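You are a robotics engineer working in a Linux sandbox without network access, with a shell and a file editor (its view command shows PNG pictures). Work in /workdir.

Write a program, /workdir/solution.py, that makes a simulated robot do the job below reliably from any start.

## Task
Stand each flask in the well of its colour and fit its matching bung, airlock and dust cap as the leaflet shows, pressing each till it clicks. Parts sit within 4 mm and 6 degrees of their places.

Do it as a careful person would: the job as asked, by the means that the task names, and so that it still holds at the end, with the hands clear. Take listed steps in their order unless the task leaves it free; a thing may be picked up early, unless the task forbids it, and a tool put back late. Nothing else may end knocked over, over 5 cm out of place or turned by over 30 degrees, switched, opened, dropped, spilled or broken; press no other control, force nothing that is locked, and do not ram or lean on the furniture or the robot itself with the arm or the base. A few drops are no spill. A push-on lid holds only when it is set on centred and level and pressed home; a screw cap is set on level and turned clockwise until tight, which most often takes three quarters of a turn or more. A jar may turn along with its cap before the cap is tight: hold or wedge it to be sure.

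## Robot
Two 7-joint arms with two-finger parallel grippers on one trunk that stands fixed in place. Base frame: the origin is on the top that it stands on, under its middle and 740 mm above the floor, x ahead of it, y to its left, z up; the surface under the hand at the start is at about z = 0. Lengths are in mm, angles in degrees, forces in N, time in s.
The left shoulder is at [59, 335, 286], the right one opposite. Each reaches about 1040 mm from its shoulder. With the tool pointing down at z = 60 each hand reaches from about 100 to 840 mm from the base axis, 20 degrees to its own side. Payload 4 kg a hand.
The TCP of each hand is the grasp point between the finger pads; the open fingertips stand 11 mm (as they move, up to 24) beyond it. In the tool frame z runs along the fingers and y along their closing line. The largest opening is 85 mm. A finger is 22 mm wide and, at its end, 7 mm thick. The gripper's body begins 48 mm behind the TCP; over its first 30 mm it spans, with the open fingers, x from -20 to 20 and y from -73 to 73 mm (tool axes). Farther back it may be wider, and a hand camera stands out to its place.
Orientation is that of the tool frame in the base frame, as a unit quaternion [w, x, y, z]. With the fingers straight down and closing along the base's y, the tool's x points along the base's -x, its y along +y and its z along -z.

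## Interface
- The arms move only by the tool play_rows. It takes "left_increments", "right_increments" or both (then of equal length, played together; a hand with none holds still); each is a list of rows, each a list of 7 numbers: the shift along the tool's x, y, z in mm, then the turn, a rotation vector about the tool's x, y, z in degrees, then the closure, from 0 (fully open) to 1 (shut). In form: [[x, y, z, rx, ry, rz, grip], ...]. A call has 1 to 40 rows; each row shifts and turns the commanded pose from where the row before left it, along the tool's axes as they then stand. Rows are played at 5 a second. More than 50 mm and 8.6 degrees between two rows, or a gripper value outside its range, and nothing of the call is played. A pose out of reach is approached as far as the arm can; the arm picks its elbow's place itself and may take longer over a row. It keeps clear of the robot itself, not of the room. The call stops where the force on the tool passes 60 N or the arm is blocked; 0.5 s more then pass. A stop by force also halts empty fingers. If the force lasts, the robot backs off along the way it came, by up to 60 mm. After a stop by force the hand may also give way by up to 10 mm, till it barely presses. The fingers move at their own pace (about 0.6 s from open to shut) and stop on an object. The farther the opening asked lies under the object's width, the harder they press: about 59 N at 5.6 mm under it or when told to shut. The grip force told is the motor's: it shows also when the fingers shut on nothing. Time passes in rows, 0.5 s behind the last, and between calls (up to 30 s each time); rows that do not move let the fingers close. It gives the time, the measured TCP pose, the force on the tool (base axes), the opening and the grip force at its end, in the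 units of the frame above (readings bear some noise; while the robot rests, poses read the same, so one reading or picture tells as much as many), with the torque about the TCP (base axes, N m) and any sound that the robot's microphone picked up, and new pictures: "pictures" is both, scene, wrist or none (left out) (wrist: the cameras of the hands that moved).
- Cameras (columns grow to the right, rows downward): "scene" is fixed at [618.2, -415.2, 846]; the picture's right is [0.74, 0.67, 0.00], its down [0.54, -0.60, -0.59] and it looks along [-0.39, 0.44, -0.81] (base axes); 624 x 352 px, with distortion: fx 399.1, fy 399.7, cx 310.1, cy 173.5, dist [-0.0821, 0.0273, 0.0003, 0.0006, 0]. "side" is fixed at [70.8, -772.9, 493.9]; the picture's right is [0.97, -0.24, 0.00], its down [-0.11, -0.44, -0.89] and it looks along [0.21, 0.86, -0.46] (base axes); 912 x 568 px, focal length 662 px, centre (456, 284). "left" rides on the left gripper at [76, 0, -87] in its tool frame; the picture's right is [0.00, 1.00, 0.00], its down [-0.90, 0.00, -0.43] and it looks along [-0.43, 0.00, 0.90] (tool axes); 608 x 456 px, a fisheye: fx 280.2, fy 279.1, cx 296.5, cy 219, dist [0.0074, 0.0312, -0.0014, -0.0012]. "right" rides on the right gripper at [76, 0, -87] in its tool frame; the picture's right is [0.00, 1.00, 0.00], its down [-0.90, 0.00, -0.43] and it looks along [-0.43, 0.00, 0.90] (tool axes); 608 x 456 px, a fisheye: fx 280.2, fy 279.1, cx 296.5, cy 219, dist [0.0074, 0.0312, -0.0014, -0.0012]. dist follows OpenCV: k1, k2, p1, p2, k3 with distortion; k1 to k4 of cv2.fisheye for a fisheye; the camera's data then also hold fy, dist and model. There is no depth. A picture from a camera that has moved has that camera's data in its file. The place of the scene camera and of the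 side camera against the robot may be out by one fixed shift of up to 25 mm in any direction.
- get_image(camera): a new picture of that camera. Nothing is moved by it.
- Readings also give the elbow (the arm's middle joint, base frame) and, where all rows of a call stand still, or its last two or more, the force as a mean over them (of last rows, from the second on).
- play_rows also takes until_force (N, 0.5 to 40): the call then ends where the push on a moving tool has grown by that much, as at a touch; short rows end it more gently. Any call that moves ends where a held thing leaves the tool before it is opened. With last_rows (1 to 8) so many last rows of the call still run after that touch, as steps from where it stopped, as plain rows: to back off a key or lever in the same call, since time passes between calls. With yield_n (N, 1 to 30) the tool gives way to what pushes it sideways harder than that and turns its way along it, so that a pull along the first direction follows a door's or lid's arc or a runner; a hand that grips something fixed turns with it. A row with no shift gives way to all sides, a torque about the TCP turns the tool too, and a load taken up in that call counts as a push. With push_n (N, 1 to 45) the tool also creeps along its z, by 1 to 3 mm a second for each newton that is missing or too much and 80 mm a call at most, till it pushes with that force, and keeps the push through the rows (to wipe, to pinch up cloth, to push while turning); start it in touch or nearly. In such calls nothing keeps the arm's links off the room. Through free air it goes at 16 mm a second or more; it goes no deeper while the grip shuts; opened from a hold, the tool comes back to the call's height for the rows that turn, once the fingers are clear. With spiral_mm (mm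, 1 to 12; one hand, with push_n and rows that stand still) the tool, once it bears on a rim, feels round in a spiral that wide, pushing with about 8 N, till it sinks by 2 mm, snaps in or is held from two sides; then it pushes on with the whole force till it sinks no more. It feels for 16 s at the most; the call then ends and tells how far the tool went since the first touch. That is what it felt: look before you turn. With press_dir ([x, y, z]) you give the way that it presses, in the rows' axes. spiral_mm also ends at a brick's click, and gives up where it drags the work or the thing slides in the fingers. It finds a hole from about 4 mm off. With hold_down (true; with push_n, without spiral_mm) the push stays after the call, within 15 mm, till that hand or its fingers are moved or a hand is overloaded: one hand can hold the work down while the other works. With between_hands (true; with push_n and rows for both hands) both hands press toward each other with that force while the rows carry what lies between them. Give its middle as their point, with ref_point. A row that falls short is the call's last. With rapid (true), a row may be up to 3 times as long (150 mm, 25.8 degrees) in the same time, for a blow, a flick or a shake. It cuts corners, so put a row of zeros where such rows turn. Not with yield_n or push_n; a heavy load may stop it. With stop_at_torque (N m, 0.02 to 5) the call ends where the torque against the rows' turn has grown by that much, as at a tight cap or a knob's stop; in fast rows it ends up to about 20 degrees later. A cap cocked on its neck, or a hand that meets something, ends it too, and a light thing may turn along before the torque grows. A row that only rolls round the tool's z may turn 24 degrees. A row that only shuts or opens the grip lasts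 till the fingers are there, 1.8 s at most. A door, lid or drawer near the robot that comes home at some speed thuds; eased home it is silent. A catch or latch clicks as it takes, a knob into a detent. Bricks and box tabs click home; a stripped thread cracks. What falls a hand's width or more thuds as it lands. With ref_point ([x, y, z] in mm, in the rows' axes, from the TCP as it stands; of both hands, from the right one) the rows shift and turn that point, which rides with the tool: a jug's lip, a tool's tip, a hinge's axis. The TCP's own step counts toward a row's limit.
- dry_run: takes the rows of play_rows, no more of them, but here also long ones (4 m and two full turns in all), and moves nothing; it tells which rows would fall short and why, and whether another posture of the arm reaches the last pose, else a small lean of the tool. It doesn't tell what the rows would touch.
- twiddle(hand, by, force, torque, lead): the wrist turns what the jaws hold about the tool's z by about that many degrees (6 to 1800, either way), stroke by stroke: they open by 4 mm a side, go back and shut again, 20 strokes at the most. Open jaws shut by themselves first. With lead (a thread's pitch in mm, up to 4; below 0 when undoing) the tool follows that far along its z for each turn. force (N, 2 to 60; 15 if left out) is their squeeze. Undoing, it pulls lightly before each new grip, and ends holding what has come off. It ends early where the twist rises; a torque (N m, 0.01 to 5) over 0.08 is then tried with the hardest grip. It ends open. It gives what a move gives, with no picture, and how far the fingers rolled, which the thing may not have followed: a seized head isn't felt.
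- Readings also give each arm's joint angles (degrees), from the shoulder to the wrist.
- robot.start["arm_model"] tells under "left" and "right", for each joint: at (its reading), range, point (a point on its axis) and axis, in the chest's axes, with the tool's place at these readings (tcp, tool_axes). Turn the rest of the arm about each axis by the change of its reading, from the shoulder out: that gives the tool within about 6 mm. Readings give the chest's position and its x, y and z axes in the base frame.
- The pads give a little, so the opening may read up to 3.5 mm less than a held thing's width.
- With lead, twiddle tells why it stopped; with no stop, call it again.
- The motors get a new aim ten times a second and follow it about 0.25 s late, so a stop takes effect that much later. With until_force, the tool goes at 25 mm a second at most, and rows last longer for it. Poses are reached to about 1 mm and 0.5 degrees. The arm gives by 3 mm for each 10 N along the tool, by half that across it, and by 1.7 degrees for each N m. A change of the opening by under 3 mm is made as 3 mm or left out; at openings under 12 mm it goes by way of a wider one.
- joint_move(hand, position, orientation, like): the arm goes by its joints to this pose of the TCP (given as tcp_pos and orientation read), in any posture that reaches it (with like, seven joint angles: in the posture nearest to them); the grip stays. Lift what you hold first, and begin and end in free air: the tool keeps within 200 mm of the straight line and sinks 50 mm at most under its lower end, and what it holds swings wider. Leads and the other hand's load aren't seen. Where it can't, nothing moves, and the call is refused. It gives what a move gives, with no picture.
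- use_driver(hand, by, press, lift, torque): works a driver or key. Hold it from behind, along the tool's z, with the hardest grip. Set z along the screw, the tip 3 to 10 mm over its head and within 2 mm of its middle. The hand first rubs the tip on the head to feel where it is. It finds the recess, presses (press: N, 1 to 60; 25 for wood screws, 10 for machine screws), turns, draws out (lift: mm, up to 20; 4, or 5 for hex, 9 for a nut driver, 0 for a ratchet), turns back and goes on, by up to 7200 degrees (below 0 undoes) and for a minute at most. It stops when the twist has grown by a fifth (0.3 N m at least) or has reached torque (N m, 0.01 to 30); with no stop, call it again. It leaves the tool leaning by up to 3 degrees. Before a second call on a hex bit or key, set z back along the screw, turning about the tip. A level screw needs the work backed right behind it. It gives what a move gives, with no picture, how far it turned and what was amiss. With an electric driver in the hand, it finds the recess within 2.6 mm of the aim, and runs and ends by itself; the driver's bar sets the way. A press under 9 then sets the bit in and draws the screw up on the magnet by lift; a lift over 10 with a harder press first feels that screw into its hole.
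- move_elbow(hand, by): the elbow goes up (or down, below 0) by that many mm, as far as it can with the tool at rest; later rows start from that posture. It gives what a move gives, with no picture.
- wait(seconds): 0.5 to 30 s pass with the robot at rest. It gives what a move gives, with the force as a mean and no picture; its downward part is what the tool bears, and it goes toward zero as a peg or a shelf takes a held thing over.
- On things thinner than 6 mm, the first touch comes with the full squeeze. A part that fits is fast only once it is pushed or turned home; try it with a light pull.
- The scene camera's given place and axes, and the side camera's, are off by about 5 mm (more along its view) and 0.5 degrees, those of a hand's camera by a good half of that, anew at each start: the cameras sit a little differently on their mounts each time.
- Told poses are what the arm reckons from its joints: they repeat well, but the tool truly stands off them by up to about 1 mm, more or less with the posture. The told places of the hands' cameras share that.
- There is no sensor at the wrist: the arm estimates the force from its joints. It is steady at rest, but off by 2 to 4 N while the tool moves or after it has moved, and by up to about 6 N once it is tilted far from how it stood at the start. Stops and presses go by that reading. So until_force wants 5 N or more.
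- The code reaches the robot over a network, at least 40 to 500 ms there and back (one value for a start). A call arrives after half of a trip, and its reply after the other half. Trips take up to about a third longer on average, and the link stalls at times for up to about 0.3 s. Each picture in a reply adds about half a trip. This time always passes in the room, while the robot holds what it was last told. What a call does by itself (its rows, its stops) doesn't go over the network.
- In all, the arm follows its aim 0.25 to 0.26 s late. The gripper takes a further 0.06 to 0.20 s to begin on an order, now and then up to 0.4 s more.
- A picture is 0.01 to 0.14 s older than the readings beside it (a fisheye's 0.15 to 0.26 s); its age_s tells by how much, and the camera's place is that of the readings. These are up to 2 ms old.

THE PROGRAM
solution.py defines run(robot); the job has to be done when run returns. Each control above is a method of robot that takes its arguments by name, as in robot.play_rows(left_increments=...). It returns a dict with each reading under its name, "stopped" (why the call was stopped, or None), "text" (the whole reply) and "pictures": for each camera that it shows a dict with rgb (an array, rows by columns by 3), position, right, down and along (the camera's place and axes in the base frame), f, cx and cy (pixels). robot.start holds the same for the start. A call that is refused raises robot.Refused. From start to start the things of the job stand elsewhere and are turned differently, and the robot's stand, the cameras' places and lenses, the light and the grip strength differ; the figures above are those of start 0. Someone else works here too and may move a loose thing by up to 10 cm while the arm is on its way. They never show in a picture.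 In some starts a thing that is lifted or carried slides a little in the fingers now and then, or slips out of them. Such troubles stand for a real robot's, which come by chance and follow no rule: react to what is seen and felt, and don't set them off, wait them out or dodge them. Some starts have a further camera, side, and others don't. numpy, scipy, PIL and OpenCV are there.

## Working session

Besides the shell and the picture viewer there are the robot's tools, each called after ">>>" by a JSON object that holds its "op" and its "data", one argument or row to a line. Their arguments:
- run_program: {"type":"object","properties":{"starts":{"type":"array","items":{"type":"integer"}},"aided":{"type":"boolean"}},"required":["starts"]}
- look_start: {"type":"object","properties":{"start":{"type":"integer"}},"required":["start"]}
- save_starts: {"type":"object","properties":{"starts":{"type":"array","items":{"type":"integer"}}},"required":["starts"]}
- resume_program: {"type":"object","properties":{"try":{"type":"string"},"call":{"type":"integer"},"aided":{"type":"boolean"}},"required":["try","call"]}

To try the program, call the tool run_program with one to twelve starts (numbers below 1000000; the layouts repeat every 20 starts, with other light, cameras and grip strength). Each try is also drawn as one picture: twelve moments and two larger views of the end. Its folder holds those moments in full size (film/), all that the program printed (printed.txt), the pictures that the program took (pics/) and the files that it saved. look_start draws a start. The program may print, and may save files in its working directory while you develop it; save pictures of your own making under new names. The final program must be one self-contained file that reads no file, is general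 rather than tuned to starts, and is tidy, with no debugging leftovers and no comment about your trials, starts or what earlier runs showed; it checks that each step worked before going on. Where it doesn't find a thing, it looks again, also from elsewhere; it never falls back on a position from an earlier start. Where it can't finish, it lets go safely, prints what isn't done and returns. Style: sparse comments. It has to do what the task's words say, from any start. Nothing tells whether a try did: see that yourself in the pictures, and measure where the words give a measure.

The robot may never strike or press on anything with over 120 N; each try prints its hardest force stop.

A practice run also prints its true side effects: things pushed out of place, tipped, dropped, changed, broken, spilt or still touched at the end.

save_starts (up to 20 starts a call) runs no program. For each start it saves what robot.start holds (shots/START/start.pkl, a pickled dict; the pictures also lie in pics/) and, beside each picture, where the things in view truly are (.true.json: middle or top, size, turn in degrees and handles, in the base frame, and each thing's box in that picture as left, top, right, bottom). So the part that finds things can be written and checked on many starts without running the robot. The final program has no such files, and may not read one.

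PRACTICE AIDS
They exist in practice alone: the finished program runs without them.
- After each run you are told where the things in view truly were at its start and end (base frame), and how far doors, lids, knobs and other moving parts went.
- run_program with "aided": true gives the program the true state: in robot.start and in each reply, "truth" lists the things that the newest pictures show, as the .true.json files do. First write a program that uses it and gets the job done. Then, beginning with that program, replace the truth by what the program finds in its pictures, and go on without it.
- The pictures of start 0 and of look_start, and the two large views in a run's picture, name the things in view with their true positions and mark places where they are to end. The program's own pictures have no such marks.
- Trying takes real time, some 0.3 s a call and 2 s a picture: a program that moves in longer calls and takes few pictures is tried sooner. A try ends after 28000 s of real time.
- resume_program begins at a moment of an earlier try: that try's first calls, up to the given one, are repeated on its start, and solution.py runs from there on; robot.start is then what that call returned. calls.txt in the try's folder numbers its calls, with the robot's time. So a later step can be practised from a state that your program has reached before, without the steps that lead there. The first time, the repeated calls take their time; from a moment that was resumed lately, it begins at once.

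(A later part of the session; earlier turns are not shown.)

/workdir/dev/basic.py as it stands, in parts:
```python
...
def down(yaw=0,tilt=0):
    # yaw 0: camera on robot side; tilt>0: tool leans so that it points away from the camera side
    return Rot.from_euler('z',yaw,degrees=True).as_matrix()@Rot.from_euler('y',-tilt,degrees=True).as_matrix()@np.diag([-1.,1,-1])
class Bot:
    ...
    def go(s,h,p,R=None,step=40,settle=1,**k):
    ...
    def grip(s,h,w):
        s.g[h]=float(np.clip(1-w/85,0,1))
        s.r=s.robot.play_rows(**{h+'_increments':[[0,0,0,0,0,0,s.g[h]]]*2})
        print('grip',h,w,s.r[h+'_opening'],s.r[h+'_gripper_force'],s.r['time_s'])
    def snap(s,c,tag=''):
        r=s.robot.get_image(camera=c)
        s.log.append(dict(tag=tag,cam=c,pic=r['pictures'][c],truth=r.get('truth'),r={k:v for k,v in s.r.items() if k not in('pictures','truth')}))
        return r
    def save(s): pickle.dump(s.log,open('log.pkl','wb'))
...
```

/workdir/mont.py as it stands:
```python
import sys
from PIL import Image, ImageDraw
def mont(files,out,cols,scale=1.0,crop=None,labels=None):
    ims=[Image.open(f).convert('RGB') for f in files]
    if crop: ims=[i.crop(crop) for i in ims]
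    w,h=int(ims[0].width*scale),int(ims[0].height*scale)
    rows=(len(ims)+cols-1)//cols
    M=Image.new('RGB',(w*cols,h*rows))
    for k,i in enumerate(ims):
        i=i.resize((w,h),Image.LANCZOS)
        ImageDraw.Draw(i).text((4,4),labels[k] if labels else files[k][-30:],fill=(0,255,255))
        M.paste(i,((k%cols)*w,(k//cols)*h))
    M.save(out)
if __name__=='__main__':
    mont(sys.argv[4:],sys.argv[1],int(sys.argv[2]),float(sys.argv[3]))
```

>>> {"op": "run_program", "data": {
  "starts": [0],
  "aided": true
}}

```text
start 0: the program ran to its end; ended at 35 s after 34 calls; force stops 0; side effects: none; picture: runs/002_start0/film.png
truly, at the start (base frame, mm): slate flask stand middle [367.0, 50.0, 27.0], turned 88.0 degrees; ginger flask middle [424.0, 335.0, 70.0], turned 53.0 degrees; nettle flask middle [260.0, 230.0, 70.0], turned 38.0 degrees; bramble flask middle [408.0, 249.0, 70.0], turned 92.0 degrees; rubber bung middle [158.0, -13.0, 14.0], turned 66.0 degrees; airlock middle [428.0, -125.0, 24.0], turned -29.0 degrees; dust cap middle [257.0, 39.0, 16.0], turned -126.0 degrees; rubber bung middle [210.0, 306.0, 23.0], turned 119.0 degrees; airlock middle [296.0, -354.0, 15.0], turned -90.0 degrees; dust cap middle [245.0, -206.0, 16.0], turned -176.0 degrees; rubber bung middle [190.0, -188.0, 23.0], turned 119.0 degrees; airlock middle [363.0, -269.0, 15.0], turned 172.0 degrees; dust cap middle [81.0, -33.0, 7.0], turned 98.0 degrees; airlock leaflet middle [617.0, 62.0, 133.0], turned -85.0 degrees; airlock parts board middle [305.0, 60.0, 13.0], turned -90.0 degrees
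truly, at the end (base frame, mm): slate flask stand middle [367.0, 50.0, 27.0], turned 88.0 degrees; ginger flask middle [424.0, 335.0, 70.0], turned 53.0 degrees; nettle flask middle [260.0, 230.0, 70.0], turned 38.0 degrees; bramble flask middle [408.0, 249.0, 70.0], turned 92.0 degrees; rubber bung middle [158.0, -13.0, 14.0], turned 66.0 degrees; airlock middle [428.0, -125.0, 24.0], turned -29.0 degrees; dust cap middle [257.0, 39.0, 16.0], turned -126.0 degrees; rubber bung middle [210.0, 306.0, 23.0], turned 119.0 degrees; airlock middle [296.0, -354.0, 15.0], turned -90.0 degrees; dust cap middle [245.0, -206.0, 16.0], turned -176.0 degrees; rubber bung middle [190.0, -188.0, 23.0], turned 119.0 degrees; airlock middle [363.0, -269.0, 15.0], turned 172.0 degrees; dust cap middle [81.0, -33.0, 7.0], turned 98.0 degrees; airlock leaflet middle [617.0, 62.0, 133.0], turned -85.0 degrees; teal t-shirt middle [308.0, -489.0, 35.0], its own corners (two of the hem, then the upper outer ends) [[333.0, -549.0, 1.0], [286.0, -498.0, 1.0], [319.0, -383.0, 1.0], [348.0, -465.0, 1.0]], the middle of its top edge [330.0, -473.0, 77.0], 17% lying open; airlock parts board middle [305.0, 60.0, 13.0], turned -90.0 degrees
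}], 'pictures': {}}
go left [350 400 350] err [-1.   0.5  0.2] 0.16 F [0.2, -1.5, 0.1] t 3.8 None [-93.5, 17.7, -99.3, 98.8, 17.5, 84.3, 172.0]
time_s: 3.8
left_tcp_pos: [349.0, 400.5, 350.2]
left_orientation: [0.001, 0.001, 1.0, -0.001]
left_force: [0.2, -1.5, 0.1]
left_ft_torque: [0.19, -0.12, 0.03]
left_opening: 85.3
left_gripper_force: 0.1
left_joint angles: [-93.5, 17.7, -99.3, 98.8, 17.5, 84.3, 172.0]
left_elbow: [40.0, 451.0, 689.0]
right_tcp_pos: [357.8, -116.9, 361.6]
right_orientation: [-0.001, 0.001, 1.0, -0.001]
right_force: [0.3, -0.6, -0.9]
right_ft_torque: [0.09, 0.1, 0.01]
right_opening: 85.3
right_gripper_force: 0.1
right_joint angles: [15.6, 8.7, -23.5, 87.8, 3.4, 84.4, 140.8]
right_elbow: [120.0, -318.8, 702.0]
left joints allow a turn about the tool's z of: [50.0, -360.0]
chest position: [0.1, 0.1, 285.9]
chest axes: [[1.0, 0.0001, 0.0], [-0.0001, 1.0, 0.0], [0.0, 0.0, 1.0]]
grip right 60 59.9 0.1 5.2
grip right 40 40.0 0.0 6.5
grip right 20 20.0 0.0 7.7
grip right 0 0.0 44.3 9.6
grip right 85 85.3 0.1 11.5
go right [ 341.  -354.    95.2] err [-0.1  0.5  0.3] 0.26 F [1.8, -0.5, 0.3] t 14.1 None [-20.2, 20.4, -18.8, 132.8, 13.4, 28.6, 170.6]
go right [ 408.  -269.    95.2] err [0.4 0.8 0. ] 0.26 F [0.8, 0.0, -2.1] t 15.8 None [-8.2, 27.8, -24.1, 120.2, 19.1, 35.8, 150.9]
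go right [ 473.  -125.   104.2] err [-0.8 -0.6 -0.2] 0.49 F [1.4, -0.2, -1.3] t 17.4 None [10.7, 36.6, -23.9, 100.1, 19.8, 47.1, 135.9]
go right [ 255.  -195.   100.2] err [ 0.6 -1.1  0.7] 0.5 F [1.2, -0.2, -0.4] t 19.5 None [10.6, 16.3, -27.8, 139.9, 16.4, 26.5, 128.2]
go right [302.   39.   96.2] err [ 1.   0.6 -1.3] 0.26 F [1.0, -0.4, -0.2] t 21.8 None [40.8, 35.9, -23.1, 103.7, 19.1, 44.4, 105.9]
go right [412.   50.  125.2] err [ 0.2 -0.3  0.1] 0.5 F [0.9, -0.8, -2.1] t 23.3 None [33.6, 40.9, -22.9, 85.9, 17.8, 57.1, 118.4]
go right [ 300 -100  250] err [-0.4 -0.5 -0.8] 0.71 F [0.9, -0.3, -0.5] t 25.4 None [17.0, 9.0, -30.5, 109.5, 5.4, 62.7, 130.5]
go right [180.5  26.   94.2] err [ 0.1 -0.2 -0.5] 0.43 F [1.4, -0.1, -0.5] t 27.7 None [44.5, 33.2, -37.1, 115.9, 30.1, 40.8, 139.1]
go right [ 350 -300  300] err [ 0.2 -0.9  1.5] 0.57 F [1.4, -0.9, -1.2] t 30.8 None [-17.2, -0.8, -21.9, 108.4, -0.6, 71.9, 175.5]
go left [295.8 209.3 199.8] err [-0.1 -0.1 -0.9] 0.12 F [0.3, -0.6, 0.6] t 33.0 None [-41.6, 21.9, -86.0, 124.6, 26.6, 56.8, 150.6]
go left [450.8 269.3 199.8] err [1.  0.5 0.1] 0.09 F [0.5, -0.3, -0.6] t 34.9 None [-36.7, 37.6, -71.7, 103.6, 38.7, 68.1, 162.7]
```

```bash
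cd /workdir; ls runs/002_start0 runs/002_start0/pics | head -60; head -c 3000 runs/002_start0/printed.txt; head -5 runs/002_start0/calls.txt | cut -c1-300
```

```text
runs/002_start0:
calls.txt
film
film.png
log.pkl
pics
printed.txt
solution.py

runs/002_start0/pics:
000_left.json
000_left.png
000_right.json
000_right.png
000_scene.json
000_scene.png
000_side.json
000_side.png
001_right.json
001_right.png
007_right.json
007_right.png
009_right.json
009_right.png
011_right.json
011_right.png
013_right.json
013_right.png
016_right.json
016_right.png
018_right.json
018_right.png
020_right.json
020_right.png
023_right.json
023_right.png
025_right.json
025_right.png
027_right.json
027_right.png
030_right.json
030_right.png
033_right.json
033_right.png
037_left.json
037_left.png
039_left.json
039_left.png
taken
dict_keys(['stopped', 'text', 'taken', 'truth', 'pictures'])
{'stopped': None, 'text': 'every row is in reach', 'every row is in reach': '', 'truth': [{'name': 'slate flask stand', 'centre': [367.0, 50.0, 27.0], 'size': [270.0, 90.0, 36.0], 'yaw': 88.0, 'tilt': 0, 'foot_top_z': [9.0, 45.0]}, {'name': 'ginger flask', 'centre': [424.0, 335.0, 70.0], 'size': [58.0, 58.0, 122.0], 'yaw': 53.0, 'tilt': 0, 'foot_top_z': [9.0, 131.0]}, {'name': 'nettle flask', 'centre': [260.0, 230.0, 70.0], 'size': [58.0, 58.0, 122.0], 'yaw': 38.0, 'tilt': 0, 'foot_top_z': [9.0, 131.0]}, {'name': 'bramble flask', 'centre': [408.0, 249.0, 70.0], 'size': [58.0, 58.0, 122.0], 'yaw': 92.0, 'tilt': 0, 'foot_top_z': [9.0, 131.0]}, {'name': 'rubber bung', 'centre': [158.0, -13.0, 14.0], 'size': [31.0, 31.0, 27.0], 'yaw': 66.0, 'tilt': 63, 'foot_top_z': [-12.0, 40.0]}, {'name': 'airlock', 'centre': [428.0, -125.0, 24.0], 'size': [30.0, 30.0, 60.0], 'yaw': -29.0, 'tilt': 90, 'foot_top_z': [3.0, 45.0]},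 {'name': 'dust cap', 'centre': [257.0, 39.0, 16.0], 'size': [37.0, 37.0, 14.0], 'yaw': -126.0, 'tilt': 0, 'foot_top_z': [9.0, 23.0]}, {'name': 'rubber bung', 'centre': [210.0, 306.0, 23.0], 'size': [31.0, 31.0, 27.0], 'yaw': 119.0, 'tilt': 0, 'foot_top_z': [9.0, 36.0]}, {'name': 'airlock', 'centre': [296.0, -354.0, 15.0], 'size': [30.0, 30.0, 60.0], 'yaw': -90.0, 'tilt': 90, 'foot_top_z': [-6.0, 36.0]}, {'name': 'dust cap', 'centre': [245.0, -206.0, 16.0], 'size': [37.0, 37.0, 14.0], 'yaw': -176.0, 'tilt': 0, 'foot_top_z': [9.0, 23.0]}, {'name': 'rubber bung', 'centre': [190.0, -188.0, 23.0], 'size': [31.0, 31.0, 27.0], 'yaw': 119.0, 'tilt': 0, 'foot_top_z': [9.0, 36.0]}, {'name': 'airlock', 'centre': [363.0, -269.0, 15.0], 'size': [30.0, 30.0, 60.0], 'yaw': 172.0, 'tilt': 90, 'foot_top_z': [-3.0, 32.0]}, {'name': 'dust cap', 'centre': [81.0, -33.0, 7.0], 'size': [37.0, 37.0, 14.0], 'yaw': 98.0, 'tilt': 0, 'foot_top_z': [0.0, 14.0]}, {'name': 'airlock leaflet', 'centre': [617.0, 62.0, 133.0], 'size': [420.0, 193.0, 265.0], 'yaw': -85.0, 'tilt': 0, 'foot_top_z': [0.0, 265.0]}, {'name': 'airlock parts board', 'centre': [305.0, 60.0, 13.0], 'size': [620.0, 260.0, 26.0], 'yaw': -90.0, 'tilt': 0, 'foot_top_z': [0.0, 26.0]}], 'pictures': {}}
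{'stopped': None, 'text': 'left hand would fall short: row 1 (row 1: joint 4 at its end (1 is at the shoulder); short by 605.0 mm and 0.0 degrees; no clear posture reaches the last pose from here)', 'left hand would fall short': 'row 1 (row 1: joint 4 at its end (1 is at the shoulder); short by 605.0 mm and 0.0 degrees; no clear posture reaches the last pose from here)', 'truth': [{'name': 'slate flask stand', 'centre': [367.0, 50.0, 27.0], 'size': [270.0, 90.0, 36.0], 'yaw': 88.0, 'tilt': 0, 'foot_top_z': [9.0, 45.0]}, {'name': 'ginger flask', 'centre': [424.0, 335.0, 70.0], 'size': [58.0, 58.0, 122.0], 'yaw': 53.0, 'tilt': 0, 'foot_top_z': [9.0, 131.0]}, {'name': 'nettle flask', 'centre': [260.0, 230.0, 70.0], 'size': [58.0, 58.0, 122.0], 'y1 0.1 s get_image
2 0.5 s dry_run
3 0.5 s dry_run
4 3.8 s play_rows
5 5.2 s play_rows
```

```bash
cd /workdir; python3 mont.py a.png 3 1 runs/002_start0/pics/{016,018,020,023,025,027,033}_right.png runs/002_start0/pics/{037,039}_left.png
```

```text
(no output)
```

View /workdir/a.png

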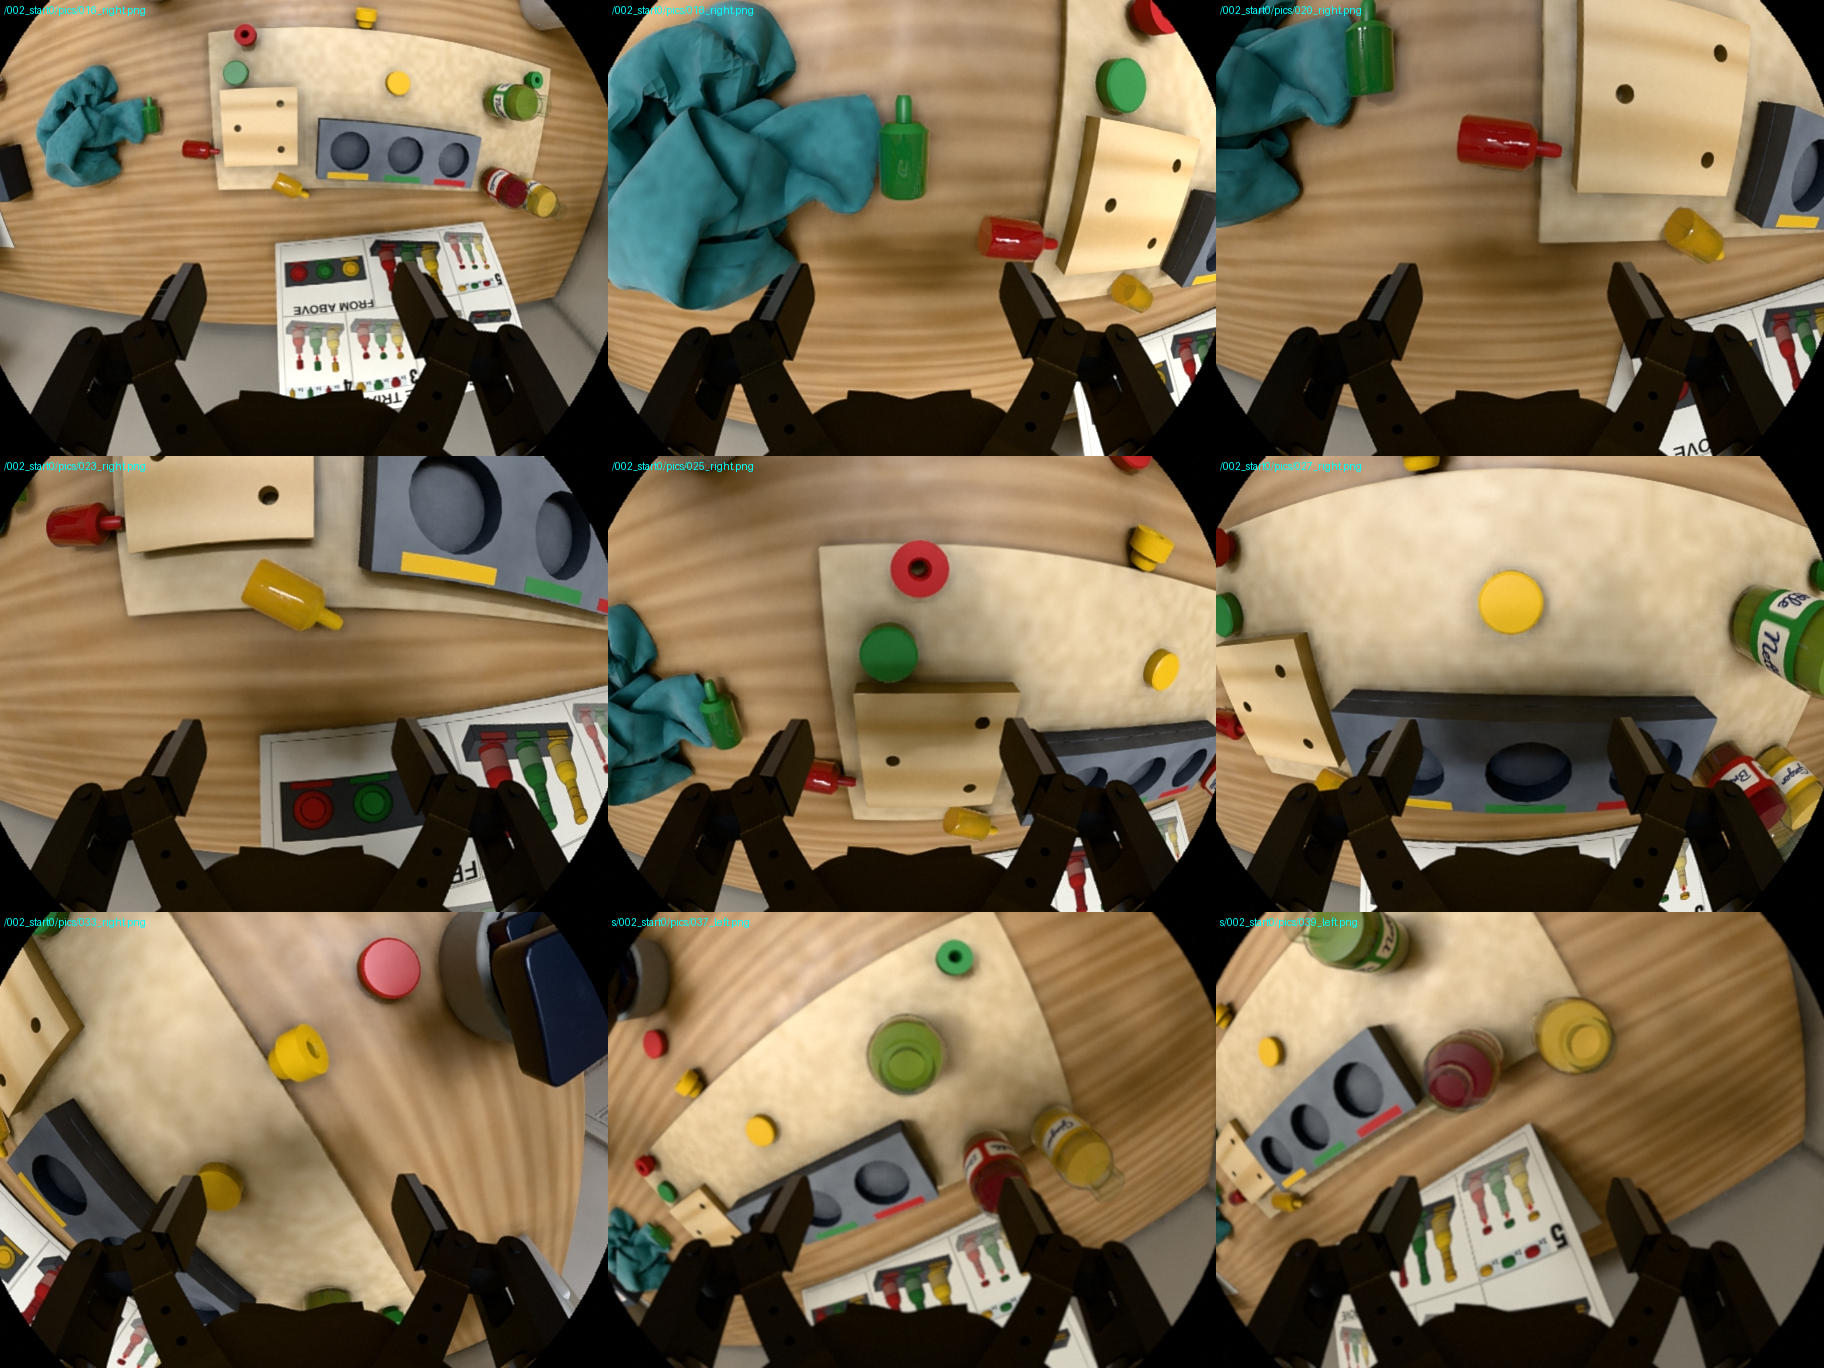

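```bash
cd /workdir; cat > dev/e2.py <<'E'
def run(robot):
    b=Bot(robot)
    b.go('right',[330,-200,330],down(90,65))
    b.go('left',[330,100,250],down(0))
    b.go('right',[330,-120,270],down(90,65))
    for w in (85,58,30,0):
        b.grip('left',w); b.snap('right','gw%d'%w); b.snap('left','self%d'%w)
    b.grip('left',85)
    b.go('left',[330,100,250],down(-90)); b.snap('right','gside')
    b.go('right',[330,-120,420],down(90,65)); b.snap('right','gside_hi')
    b.go('left',[330,100,250],down(0)); b.snap('right','g_hi')
    b.go('left',[400,400,350],down(0))
    b.go('right',[260,100,150],down(90,55)); 
    b.go('right',[260,150,80],down(90,55)); b.snap('right','flask'); 
    b.go('right',[260,170,110],down(90,55)); b.snap('right','flask2'); 
    b.go('right',[260,170,180],down(90,30)); b.snap('right','flask3'); 
    b.go('right',[260,220,190],down(90,0)); b.snap('right','flask4'); 
    b.go('right',[367,80,170],down(90,0)); b.snap('right','stand'); 
    b.go('right',[367,80,170],down(0,0)); b.snap('right','stand'); 
    b.go('right',[220,-100,220],down(90,0)); b.snap('right','mast'); 
    b.go('right',[200,-60,150],down(150,30)); b.snap('right','mast'); 
    b.go('right',[200,-140,60],down(120,30)); b.snap('right','bung'); 
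    b.save()
E
cat dev/basic.py dev/e2.py > solution.py
```

```text
(no output)
```

>>> {"op": "run_program", "data": {
  "starts": [0],
  "aided": true
}}

```text
start 0: the program ran to its end; ended at 41 s after 42 calls; force stops 0; side effects: none; picture: runs/003_start0/film.png
truly, at the start (base frame, mm): slate flask stand middle [367.0, 50.0, 27.0], turned 88.0 degrees; ginger flask middle [424.0, 335.0, 70.0], turned 53.0 degrees; nettle flask middle [260.0, 230.0, 70.0], turned 38.0 degrees; bramble flask middle [408.0, 249.0, 70.0], turned 92.0 degrees; rubber bung middle [158.0, -13.0, 14.0], turned 66.0 degrees; airlock middle [428.0, -125.0, 24.0], turned -29.0 degrees; dust cap middle [257.0, 39.0, 16.0], turned -126.0 degrees; rubber bung middle [210.0, 306.0, 23.0], turned 119.0 degrees; airlock middle [296.0, -354.0, 15.0], turned -90.0 degrees; dust cap middle [245.0, -206.0, 16.0], turned -176.0 degrees; rubber bung middle [190.0, -188.0, 23.0], turned 119.0 degrees; airlock middle [363.0, -269.0, 15.0], turned 172.0 degrees; dust cap middle [81.0, -33.0, 7.0], turned 98.0 degrees; airlock leaflet middle [617.0, 62.0, 133.0], turned -85.0 degrees; airlock parts board middle [305.0, 60.0, 13.0], turned -90.0 degrees
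truly, at the end (base frame, mm): slate flask stand middle [367.0, 50.0, 27.0], turned 88.0 degrees; ginger flask middle [424.0, 335.0, 70.0], turned 53.0 degrees; nettle flask middle [260.0, 230.0, 70.0], turned 38.0 degrees; bramble flask middle [408.0, 249.0, 70.0], turned 92.0 degrees; rubber bung middle [158.0, -13.0, 14.0], turned 66.0 degrees; airlock middle [428.0, -125.0, 24.0], turned -29.0 degrees; dust cap middle [257.0, 39.0, 16.0], turned -126.0 degrees; rubber bung middle [210.0, 306.0, 23.0], turned 119.0 degrees; airlock middle [296.0, -354.0, 15.0], turned -90.0 degrees; dust cap middle [245.0, -206.0, 16.0], turned -176.0 degrees; rubber bung middle [190.0, -188.0, 23.0], turned 119.0 degrees; airlock middle [363.0, -269.0, 15.0], turned 172.0 degrees; dust cap middle [81.0, -33.0, 7.0], turned 98.0 degrees; airlock parts board middle [305.0, 60.0, 13.0], turned -90.0 degrees; teal t-shirt middle [309.0, -489.0, 35.0], its own corners (two of the hem, then the upper outer ends) [[333.0, -549.0, 1.0], [286.0, -498.0, 1.0], [319.0, -383.0, 1.0], [348.0, -465.0, 1.0]], the middle of its top edge [330.0, -473.0, 77.0], 17% lying open; airlock leaflet middle [617.0, 62.0, 133.0], turned -85.0 degrees
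go right [ 330 -200  330] err [ 0.   0.8 -0.5] 0.31 F [-2.3, 0.0, -1.4] t 4.5 None [136.8, -106.1, 17.3, 125.0, 53.3, 90.7, 175.5]
go left [330 100 250] err [-0.3 -0.4  0.2] 0.16 F [1.3, 0.2, 0.5] t 6.0 None [3.1, 15.0, -46.0, 105.3, 12.0, 64.6, 126.7]
go right [ 330 -120  270] err [-0.2  0.1 -0.3] 0.24 F [-2.4, 0.6, -2.4] t 7.4 None [145.2, -112.2, 25.6, 134.9, 68.0, 85.7, 170.7]
grip left 85 85.3 0.1 8.3
grip left 58 58.3 0.0 9.9
grip left 30 30.5 0.0 11.5
grip left 0 0.0 42.3 12.9
grip left 85 85.3 0.0 15.0
go left [330 100 250] err [-0.1 -0.1  0.2] 0.41 F [-0.4, 0.5, -0.3] t 18.2 None [-13.4, 48.2, -99.8, 105.0, 47.3, 86.8, 175.5]
go right [ 330 -120  420] err [0.9 0.  0.5] 0.13 F [-1.9, -0.4, -2.1] t 20.0 None [146.9, -89.5, 19.1, 119.1, 59.2, 83.5, 164.9]
go left [330 100 250] err [ 0.2 -0.2  0.7] 0.34 F [0.2, 0.0, -0.5] t 23.3 None [-14.0, 29.8, -79.6, 104.8, 31.1, 72.2, 105.5]
go left [400 400 350] err [-0.1  0.8 -0.6] 0.32 F [1.3, -1.3, 0.4] t 25.9 None [-68.0, 39.6, -104.0, 91.8, 38.4, 97.7, 146.2]
go right [260 100 150] err [0.5 0.  0.6] 0.18 F [-1.5, -0.3, -1.3] t 28.5 None [175.4, -100.6, 71.0, 141.8, 121.2, 70.9, 133.3]
go right [260 150  80] err [  0.6 -23.4  31.2] 0.31 F [-1.8, -0.7, -2.1] t 29.8 None [175.4, -87.0, 95.1, 138.7, 139.5, 49.9, 115.7]
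go right [260 170 110] err [  0.7 -43.4   1.4] 0.31 F [-1.3, 0.5, -1.7] t 30.7 None [175.3, -87.6, 94.5, 138.7, 138.8, 50.4, 116.6]
go right [260 170 180] err [  0.6 -43.3 -68.7] 24.84 F [-1.2, 0.5, -1.9] t 31.6 None [175.3, -87.6, 94.5, 138.7, 138.9, 50.5, 116.6]
go right [260 220 190] err [  0.6 -93.3 -78.7] 54.83 F [-1.2, 0.5, -1.6] t 32.5 None [175.3, -87.6, 94.5, 138.7, 138.9, 50.4, 116.6]
go right [367  80 170] err [-90.3  38.6 -51. ] 46.82 F [-0.8, 0.2, -1.8] t 33.7 None [175.5, -74.4, 95.7, 133.5, 122.8, 42.5, 120.3]
go right [367  80 170] err [-89.8  38.  -49.9] 98.38 F [-0.6, -0.1, -1.8] t 34.6 None [175.4, -76.9, 92.9, 133.4, 120.3, 45.8, 122.7]
go right [ 220 -100  220] err [-0.7  0.1 -0.7] 0.16 F [1.7, -0.5, -0.6] t 37.1 None [169.6, -47.6, 70.1, 123.1, 44.7, 80.9, 153.3]
go right [200 -60 150] err [  6.7 -16.1  24.6] 24.1 F [1.0, -1.6, -0.4] t 39.1 None [175.2, -84.3, 53.2, 128.3, 58.5, 94.2, 175.2]
go right [ 200 -140   60] err [ 1.4 15.3 27. ] 3.44 F [0.7, -0.8, -1.6] t 41.1 None [171.3, -111.4, 40.4, 145.0, 66.1, 108.1, 166.7]
```

```bash
cd /workdir; cat > dev/showlog.py <<'E'
import sys,pickle,numpy as np
from PIL import Image,ImageDraw
def sheet(ims,out,cols,scale=1.0,labels=None):
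    ims=[Image.fromarray(np.asarray(i)) for i in ims]
    w,h=int(max(i.width for i in ims)*scale),int(max(i.height for i in ims)*scale)
    M=Image.new('RGB',(w*cols,h*((len(ims)+cols-1)//cols)))
    for k,i in enumerate(ims):
        i=i.resize((int(i.width*scale),int(i.height*scale)),Image.LANCZOS)
        if labels: ImageDraw.Draw(i).text((4,4),str(labels[k]),fill=(0,255,255))
        M.paste(i,((k%cols)*w,(k//cols)*h))
    M.save(out)
if __name__=='__main__':
    L=pickle.load(open(sys.argv[1],'rb')); idx=[int(x) for x in sys.argv[2].split(',')]
    sheet([L[i]['pic']['rgb'] for i in idx],'/workdir/a.png',int(sys.argv[3]),1,[f"{i} {L[i]['tag']}" for i in idx])
E
python3 dev/showlog.py runs/003_start0/log.pkl 0,2,4,8,9,10,11,17,19 3
```

```text
(no output)
```

View /workdir/a.png

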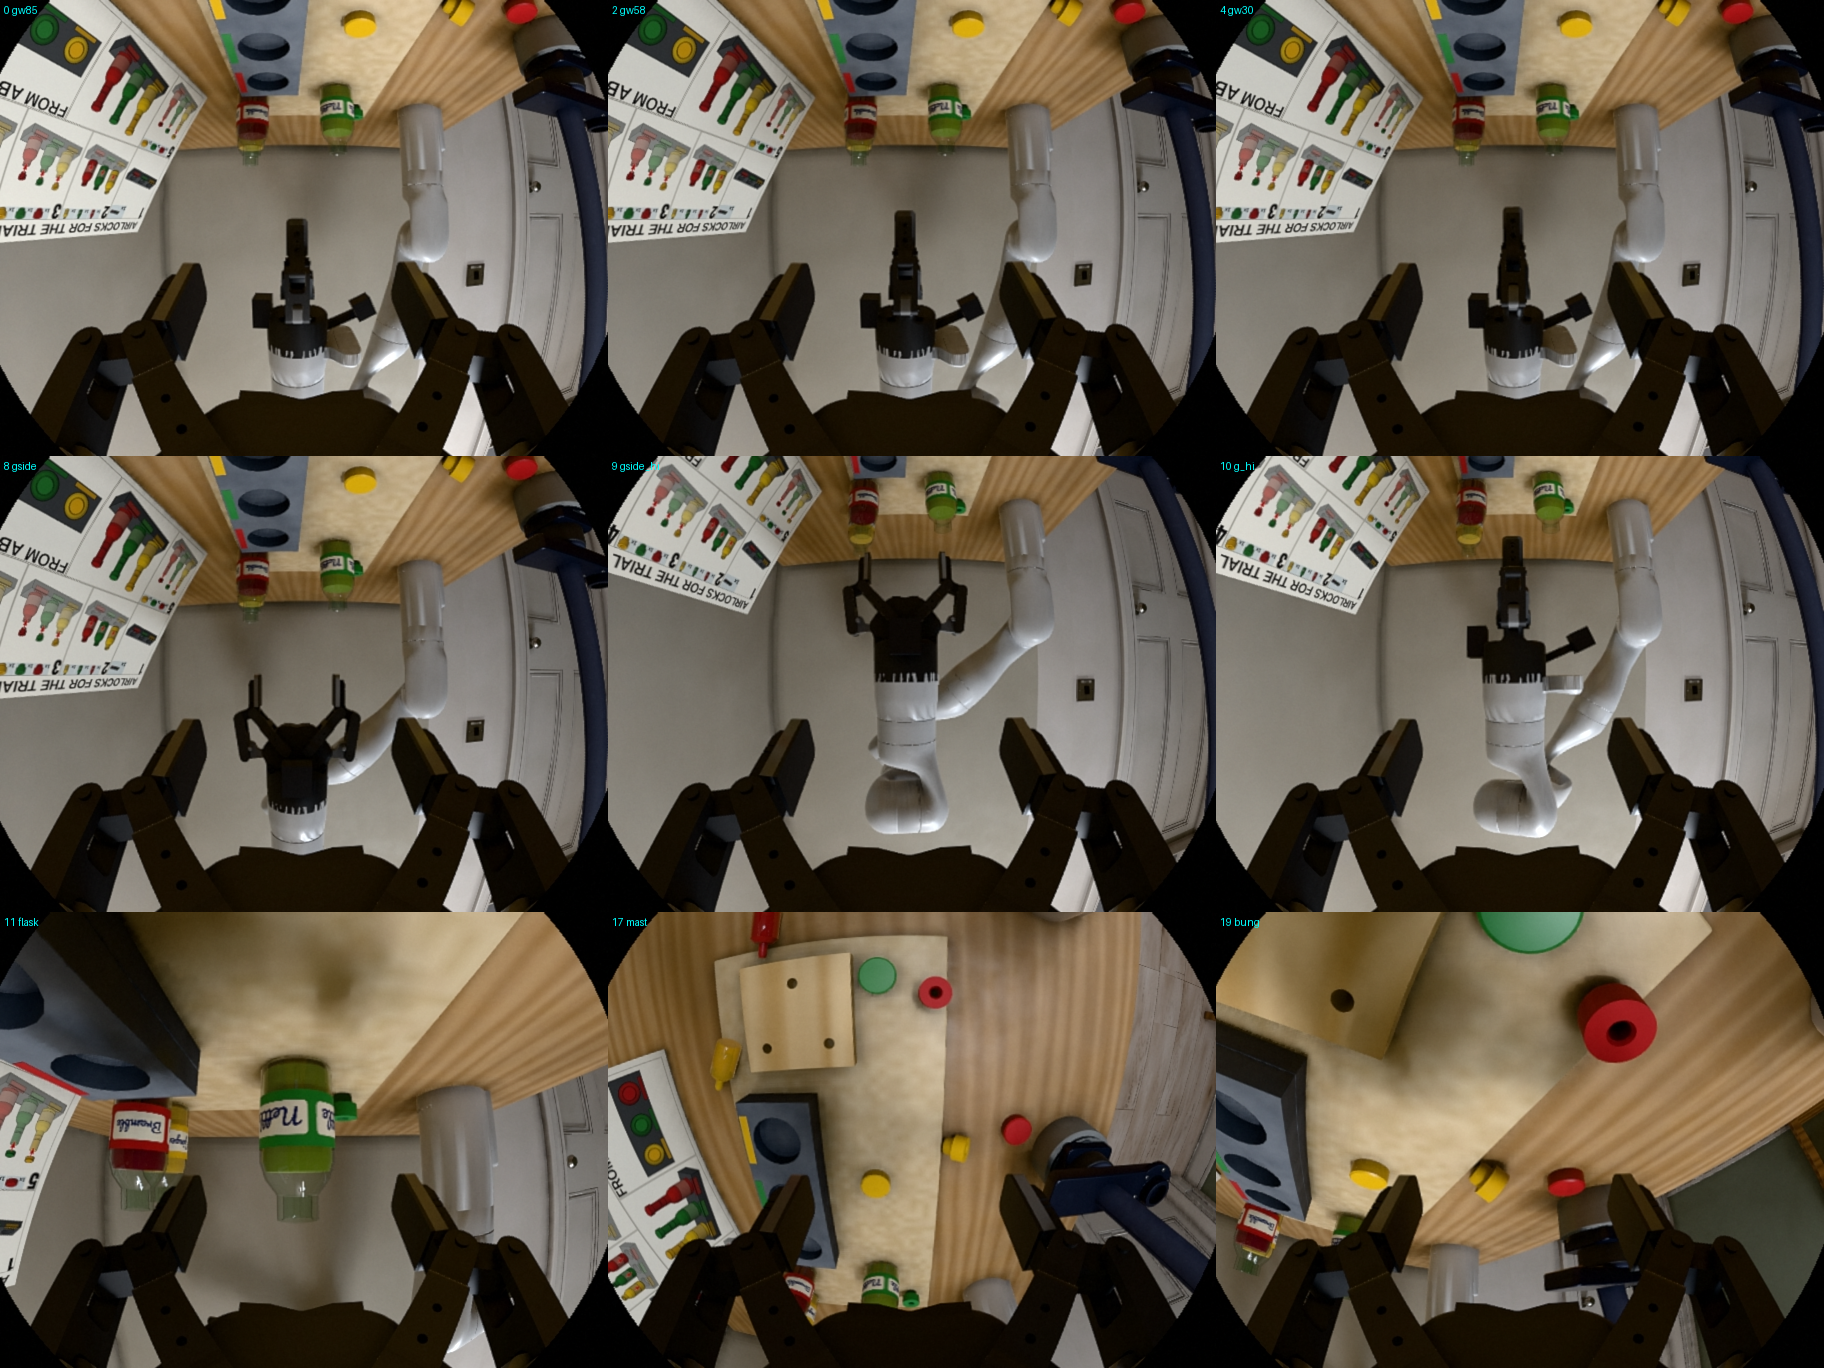

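```bash
cd /workdir; cat > dev/viz.py <<'E'
import numpy as np, cv2, pickle
from showlog import sheet
def proj(pic,P):
    q=(np.asarray(P,float)-pic['position'])@np.column_stack([pic['right'],pic['down'],pic['along']])
    x,y,z=q[...,0],q[...,1],q[...,2]
    if pic.get('model')=='fisheye':
        r=np.hypot(x,y); t=np.arctan2(r,z); k=pic['dist']
        s=t*(1+k[0]*t**2+k[1]*t**4+k[2]*t**6+k[3]*t**8)/np.maximum(r,1e-9)
        return np.stack([pic['f']*x*s+pic['cx'],pic['fy']*y*s+pic['cy']],-1)
    x,y=x/z,y/z
    if 'dist' in pic:
        k=pic['dist']; r2=x*x+y*y; s=1+k[0]*r2+k[1]*r2*r2
        x,y=x*s+2*k[2]*x*y+k[3]*(r2+2*x*x),y*s+k[2]*(r2+2*y*y)+2*k[3]*x*y
    return np.stack([pic['f']*x+pic['cx'],pic.get('fy',pic['f'])*y+pic['cy']],-1)
def ortho(pic,o,u,v,ur,vr,s=3,grid=10,gamma=1):
    U=np.arange(ur[0],ur[1],1/s);V=np.arange(vr[1],vr[0],-1/s)
    P=np.array(o)+U[None,:,None]*np.array(u)+V[:,None,None]*np.array(v)
    uv=proj(pic,P).astype(np.float32)
    im=cv2.remap(pic['rgb'],uv[...,0],uv[...,1],cv2.INTER_CUBIC)
    im=(255*(im/255)**gamma).astype(np.uint8)
    if grid:
        ov=im.copy()
        for a in range(int(np.ceil(ur[0]/grid))*grid,int(ur[1]),grid):
            x=int(round((a-ur[0])*s)); cv2.line(ov,(x,0),(x,im.shape[0]),(0,255,255),1)
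        for a in range(int(np.ceil(vr[0]/grid))*grid,int(vr[1]),grid):
            y=int(round((vr[1]-a)*s)); cv2.line(ov,(0,y),(im.shape[1],y),(0,255,255),1)
        im=cv2.addWeighted(im,.75,ov,.25,0)
        for a in range(int(np.ceil(ur[0]/grid/2))*grid*2,int(ur[1]),grid*2): cv2.putText(im,str(a),(int((a-ur[0])*s)-8,im.shape[0]-4),0,.35,(255,0,255),1)
        for a in range(int(np.ceil(vr[0]/grid/2))*grid*2,int(vr[1]),grid*2): cv2.putText(im,str(a),(0,int((vr[1]-a)*s)+3),0,.35,(255,0,255),1)
    return im
E
cd dev; python3 -c "
from viz import *
L=pickle.load(open('../runs/003_start0/log.pkl','rb'))
ims=[ortho(L[i]['pic'],[330,100,250],[-1,0,0],[0,0,1],(-100,110),(-30,370),2.5,gamma=.6) for i in (8,9,10)]
sheet(ims,'../a.png',3)
ims=[ortho(L[11]['pic'],[260,230,9],[1,0,0],[0,0,1],(-45,45),(-15,135),6,grid=5), ortho(L[12]['pic'],[260,230,9],[1,0,0],[0,0,1],(-45,45),(-15,135),6,grid=5)]
print(L[11]['pic']['position'],L[12]['pic']['position'])
import pickle
s=pickle.load(open('../shots/0/start.pkl','rb'))
ims.append(ortho(L[19]['pic'],[0,0,0],[1,0,0],[0,0,1],(-100,120),(-20,300),2.8,gamma=.6))
sheet(ims,'../b.png',3)
"
```

```text
[261.2  11.4  99. ] [261.2  11.4  99.3]
```

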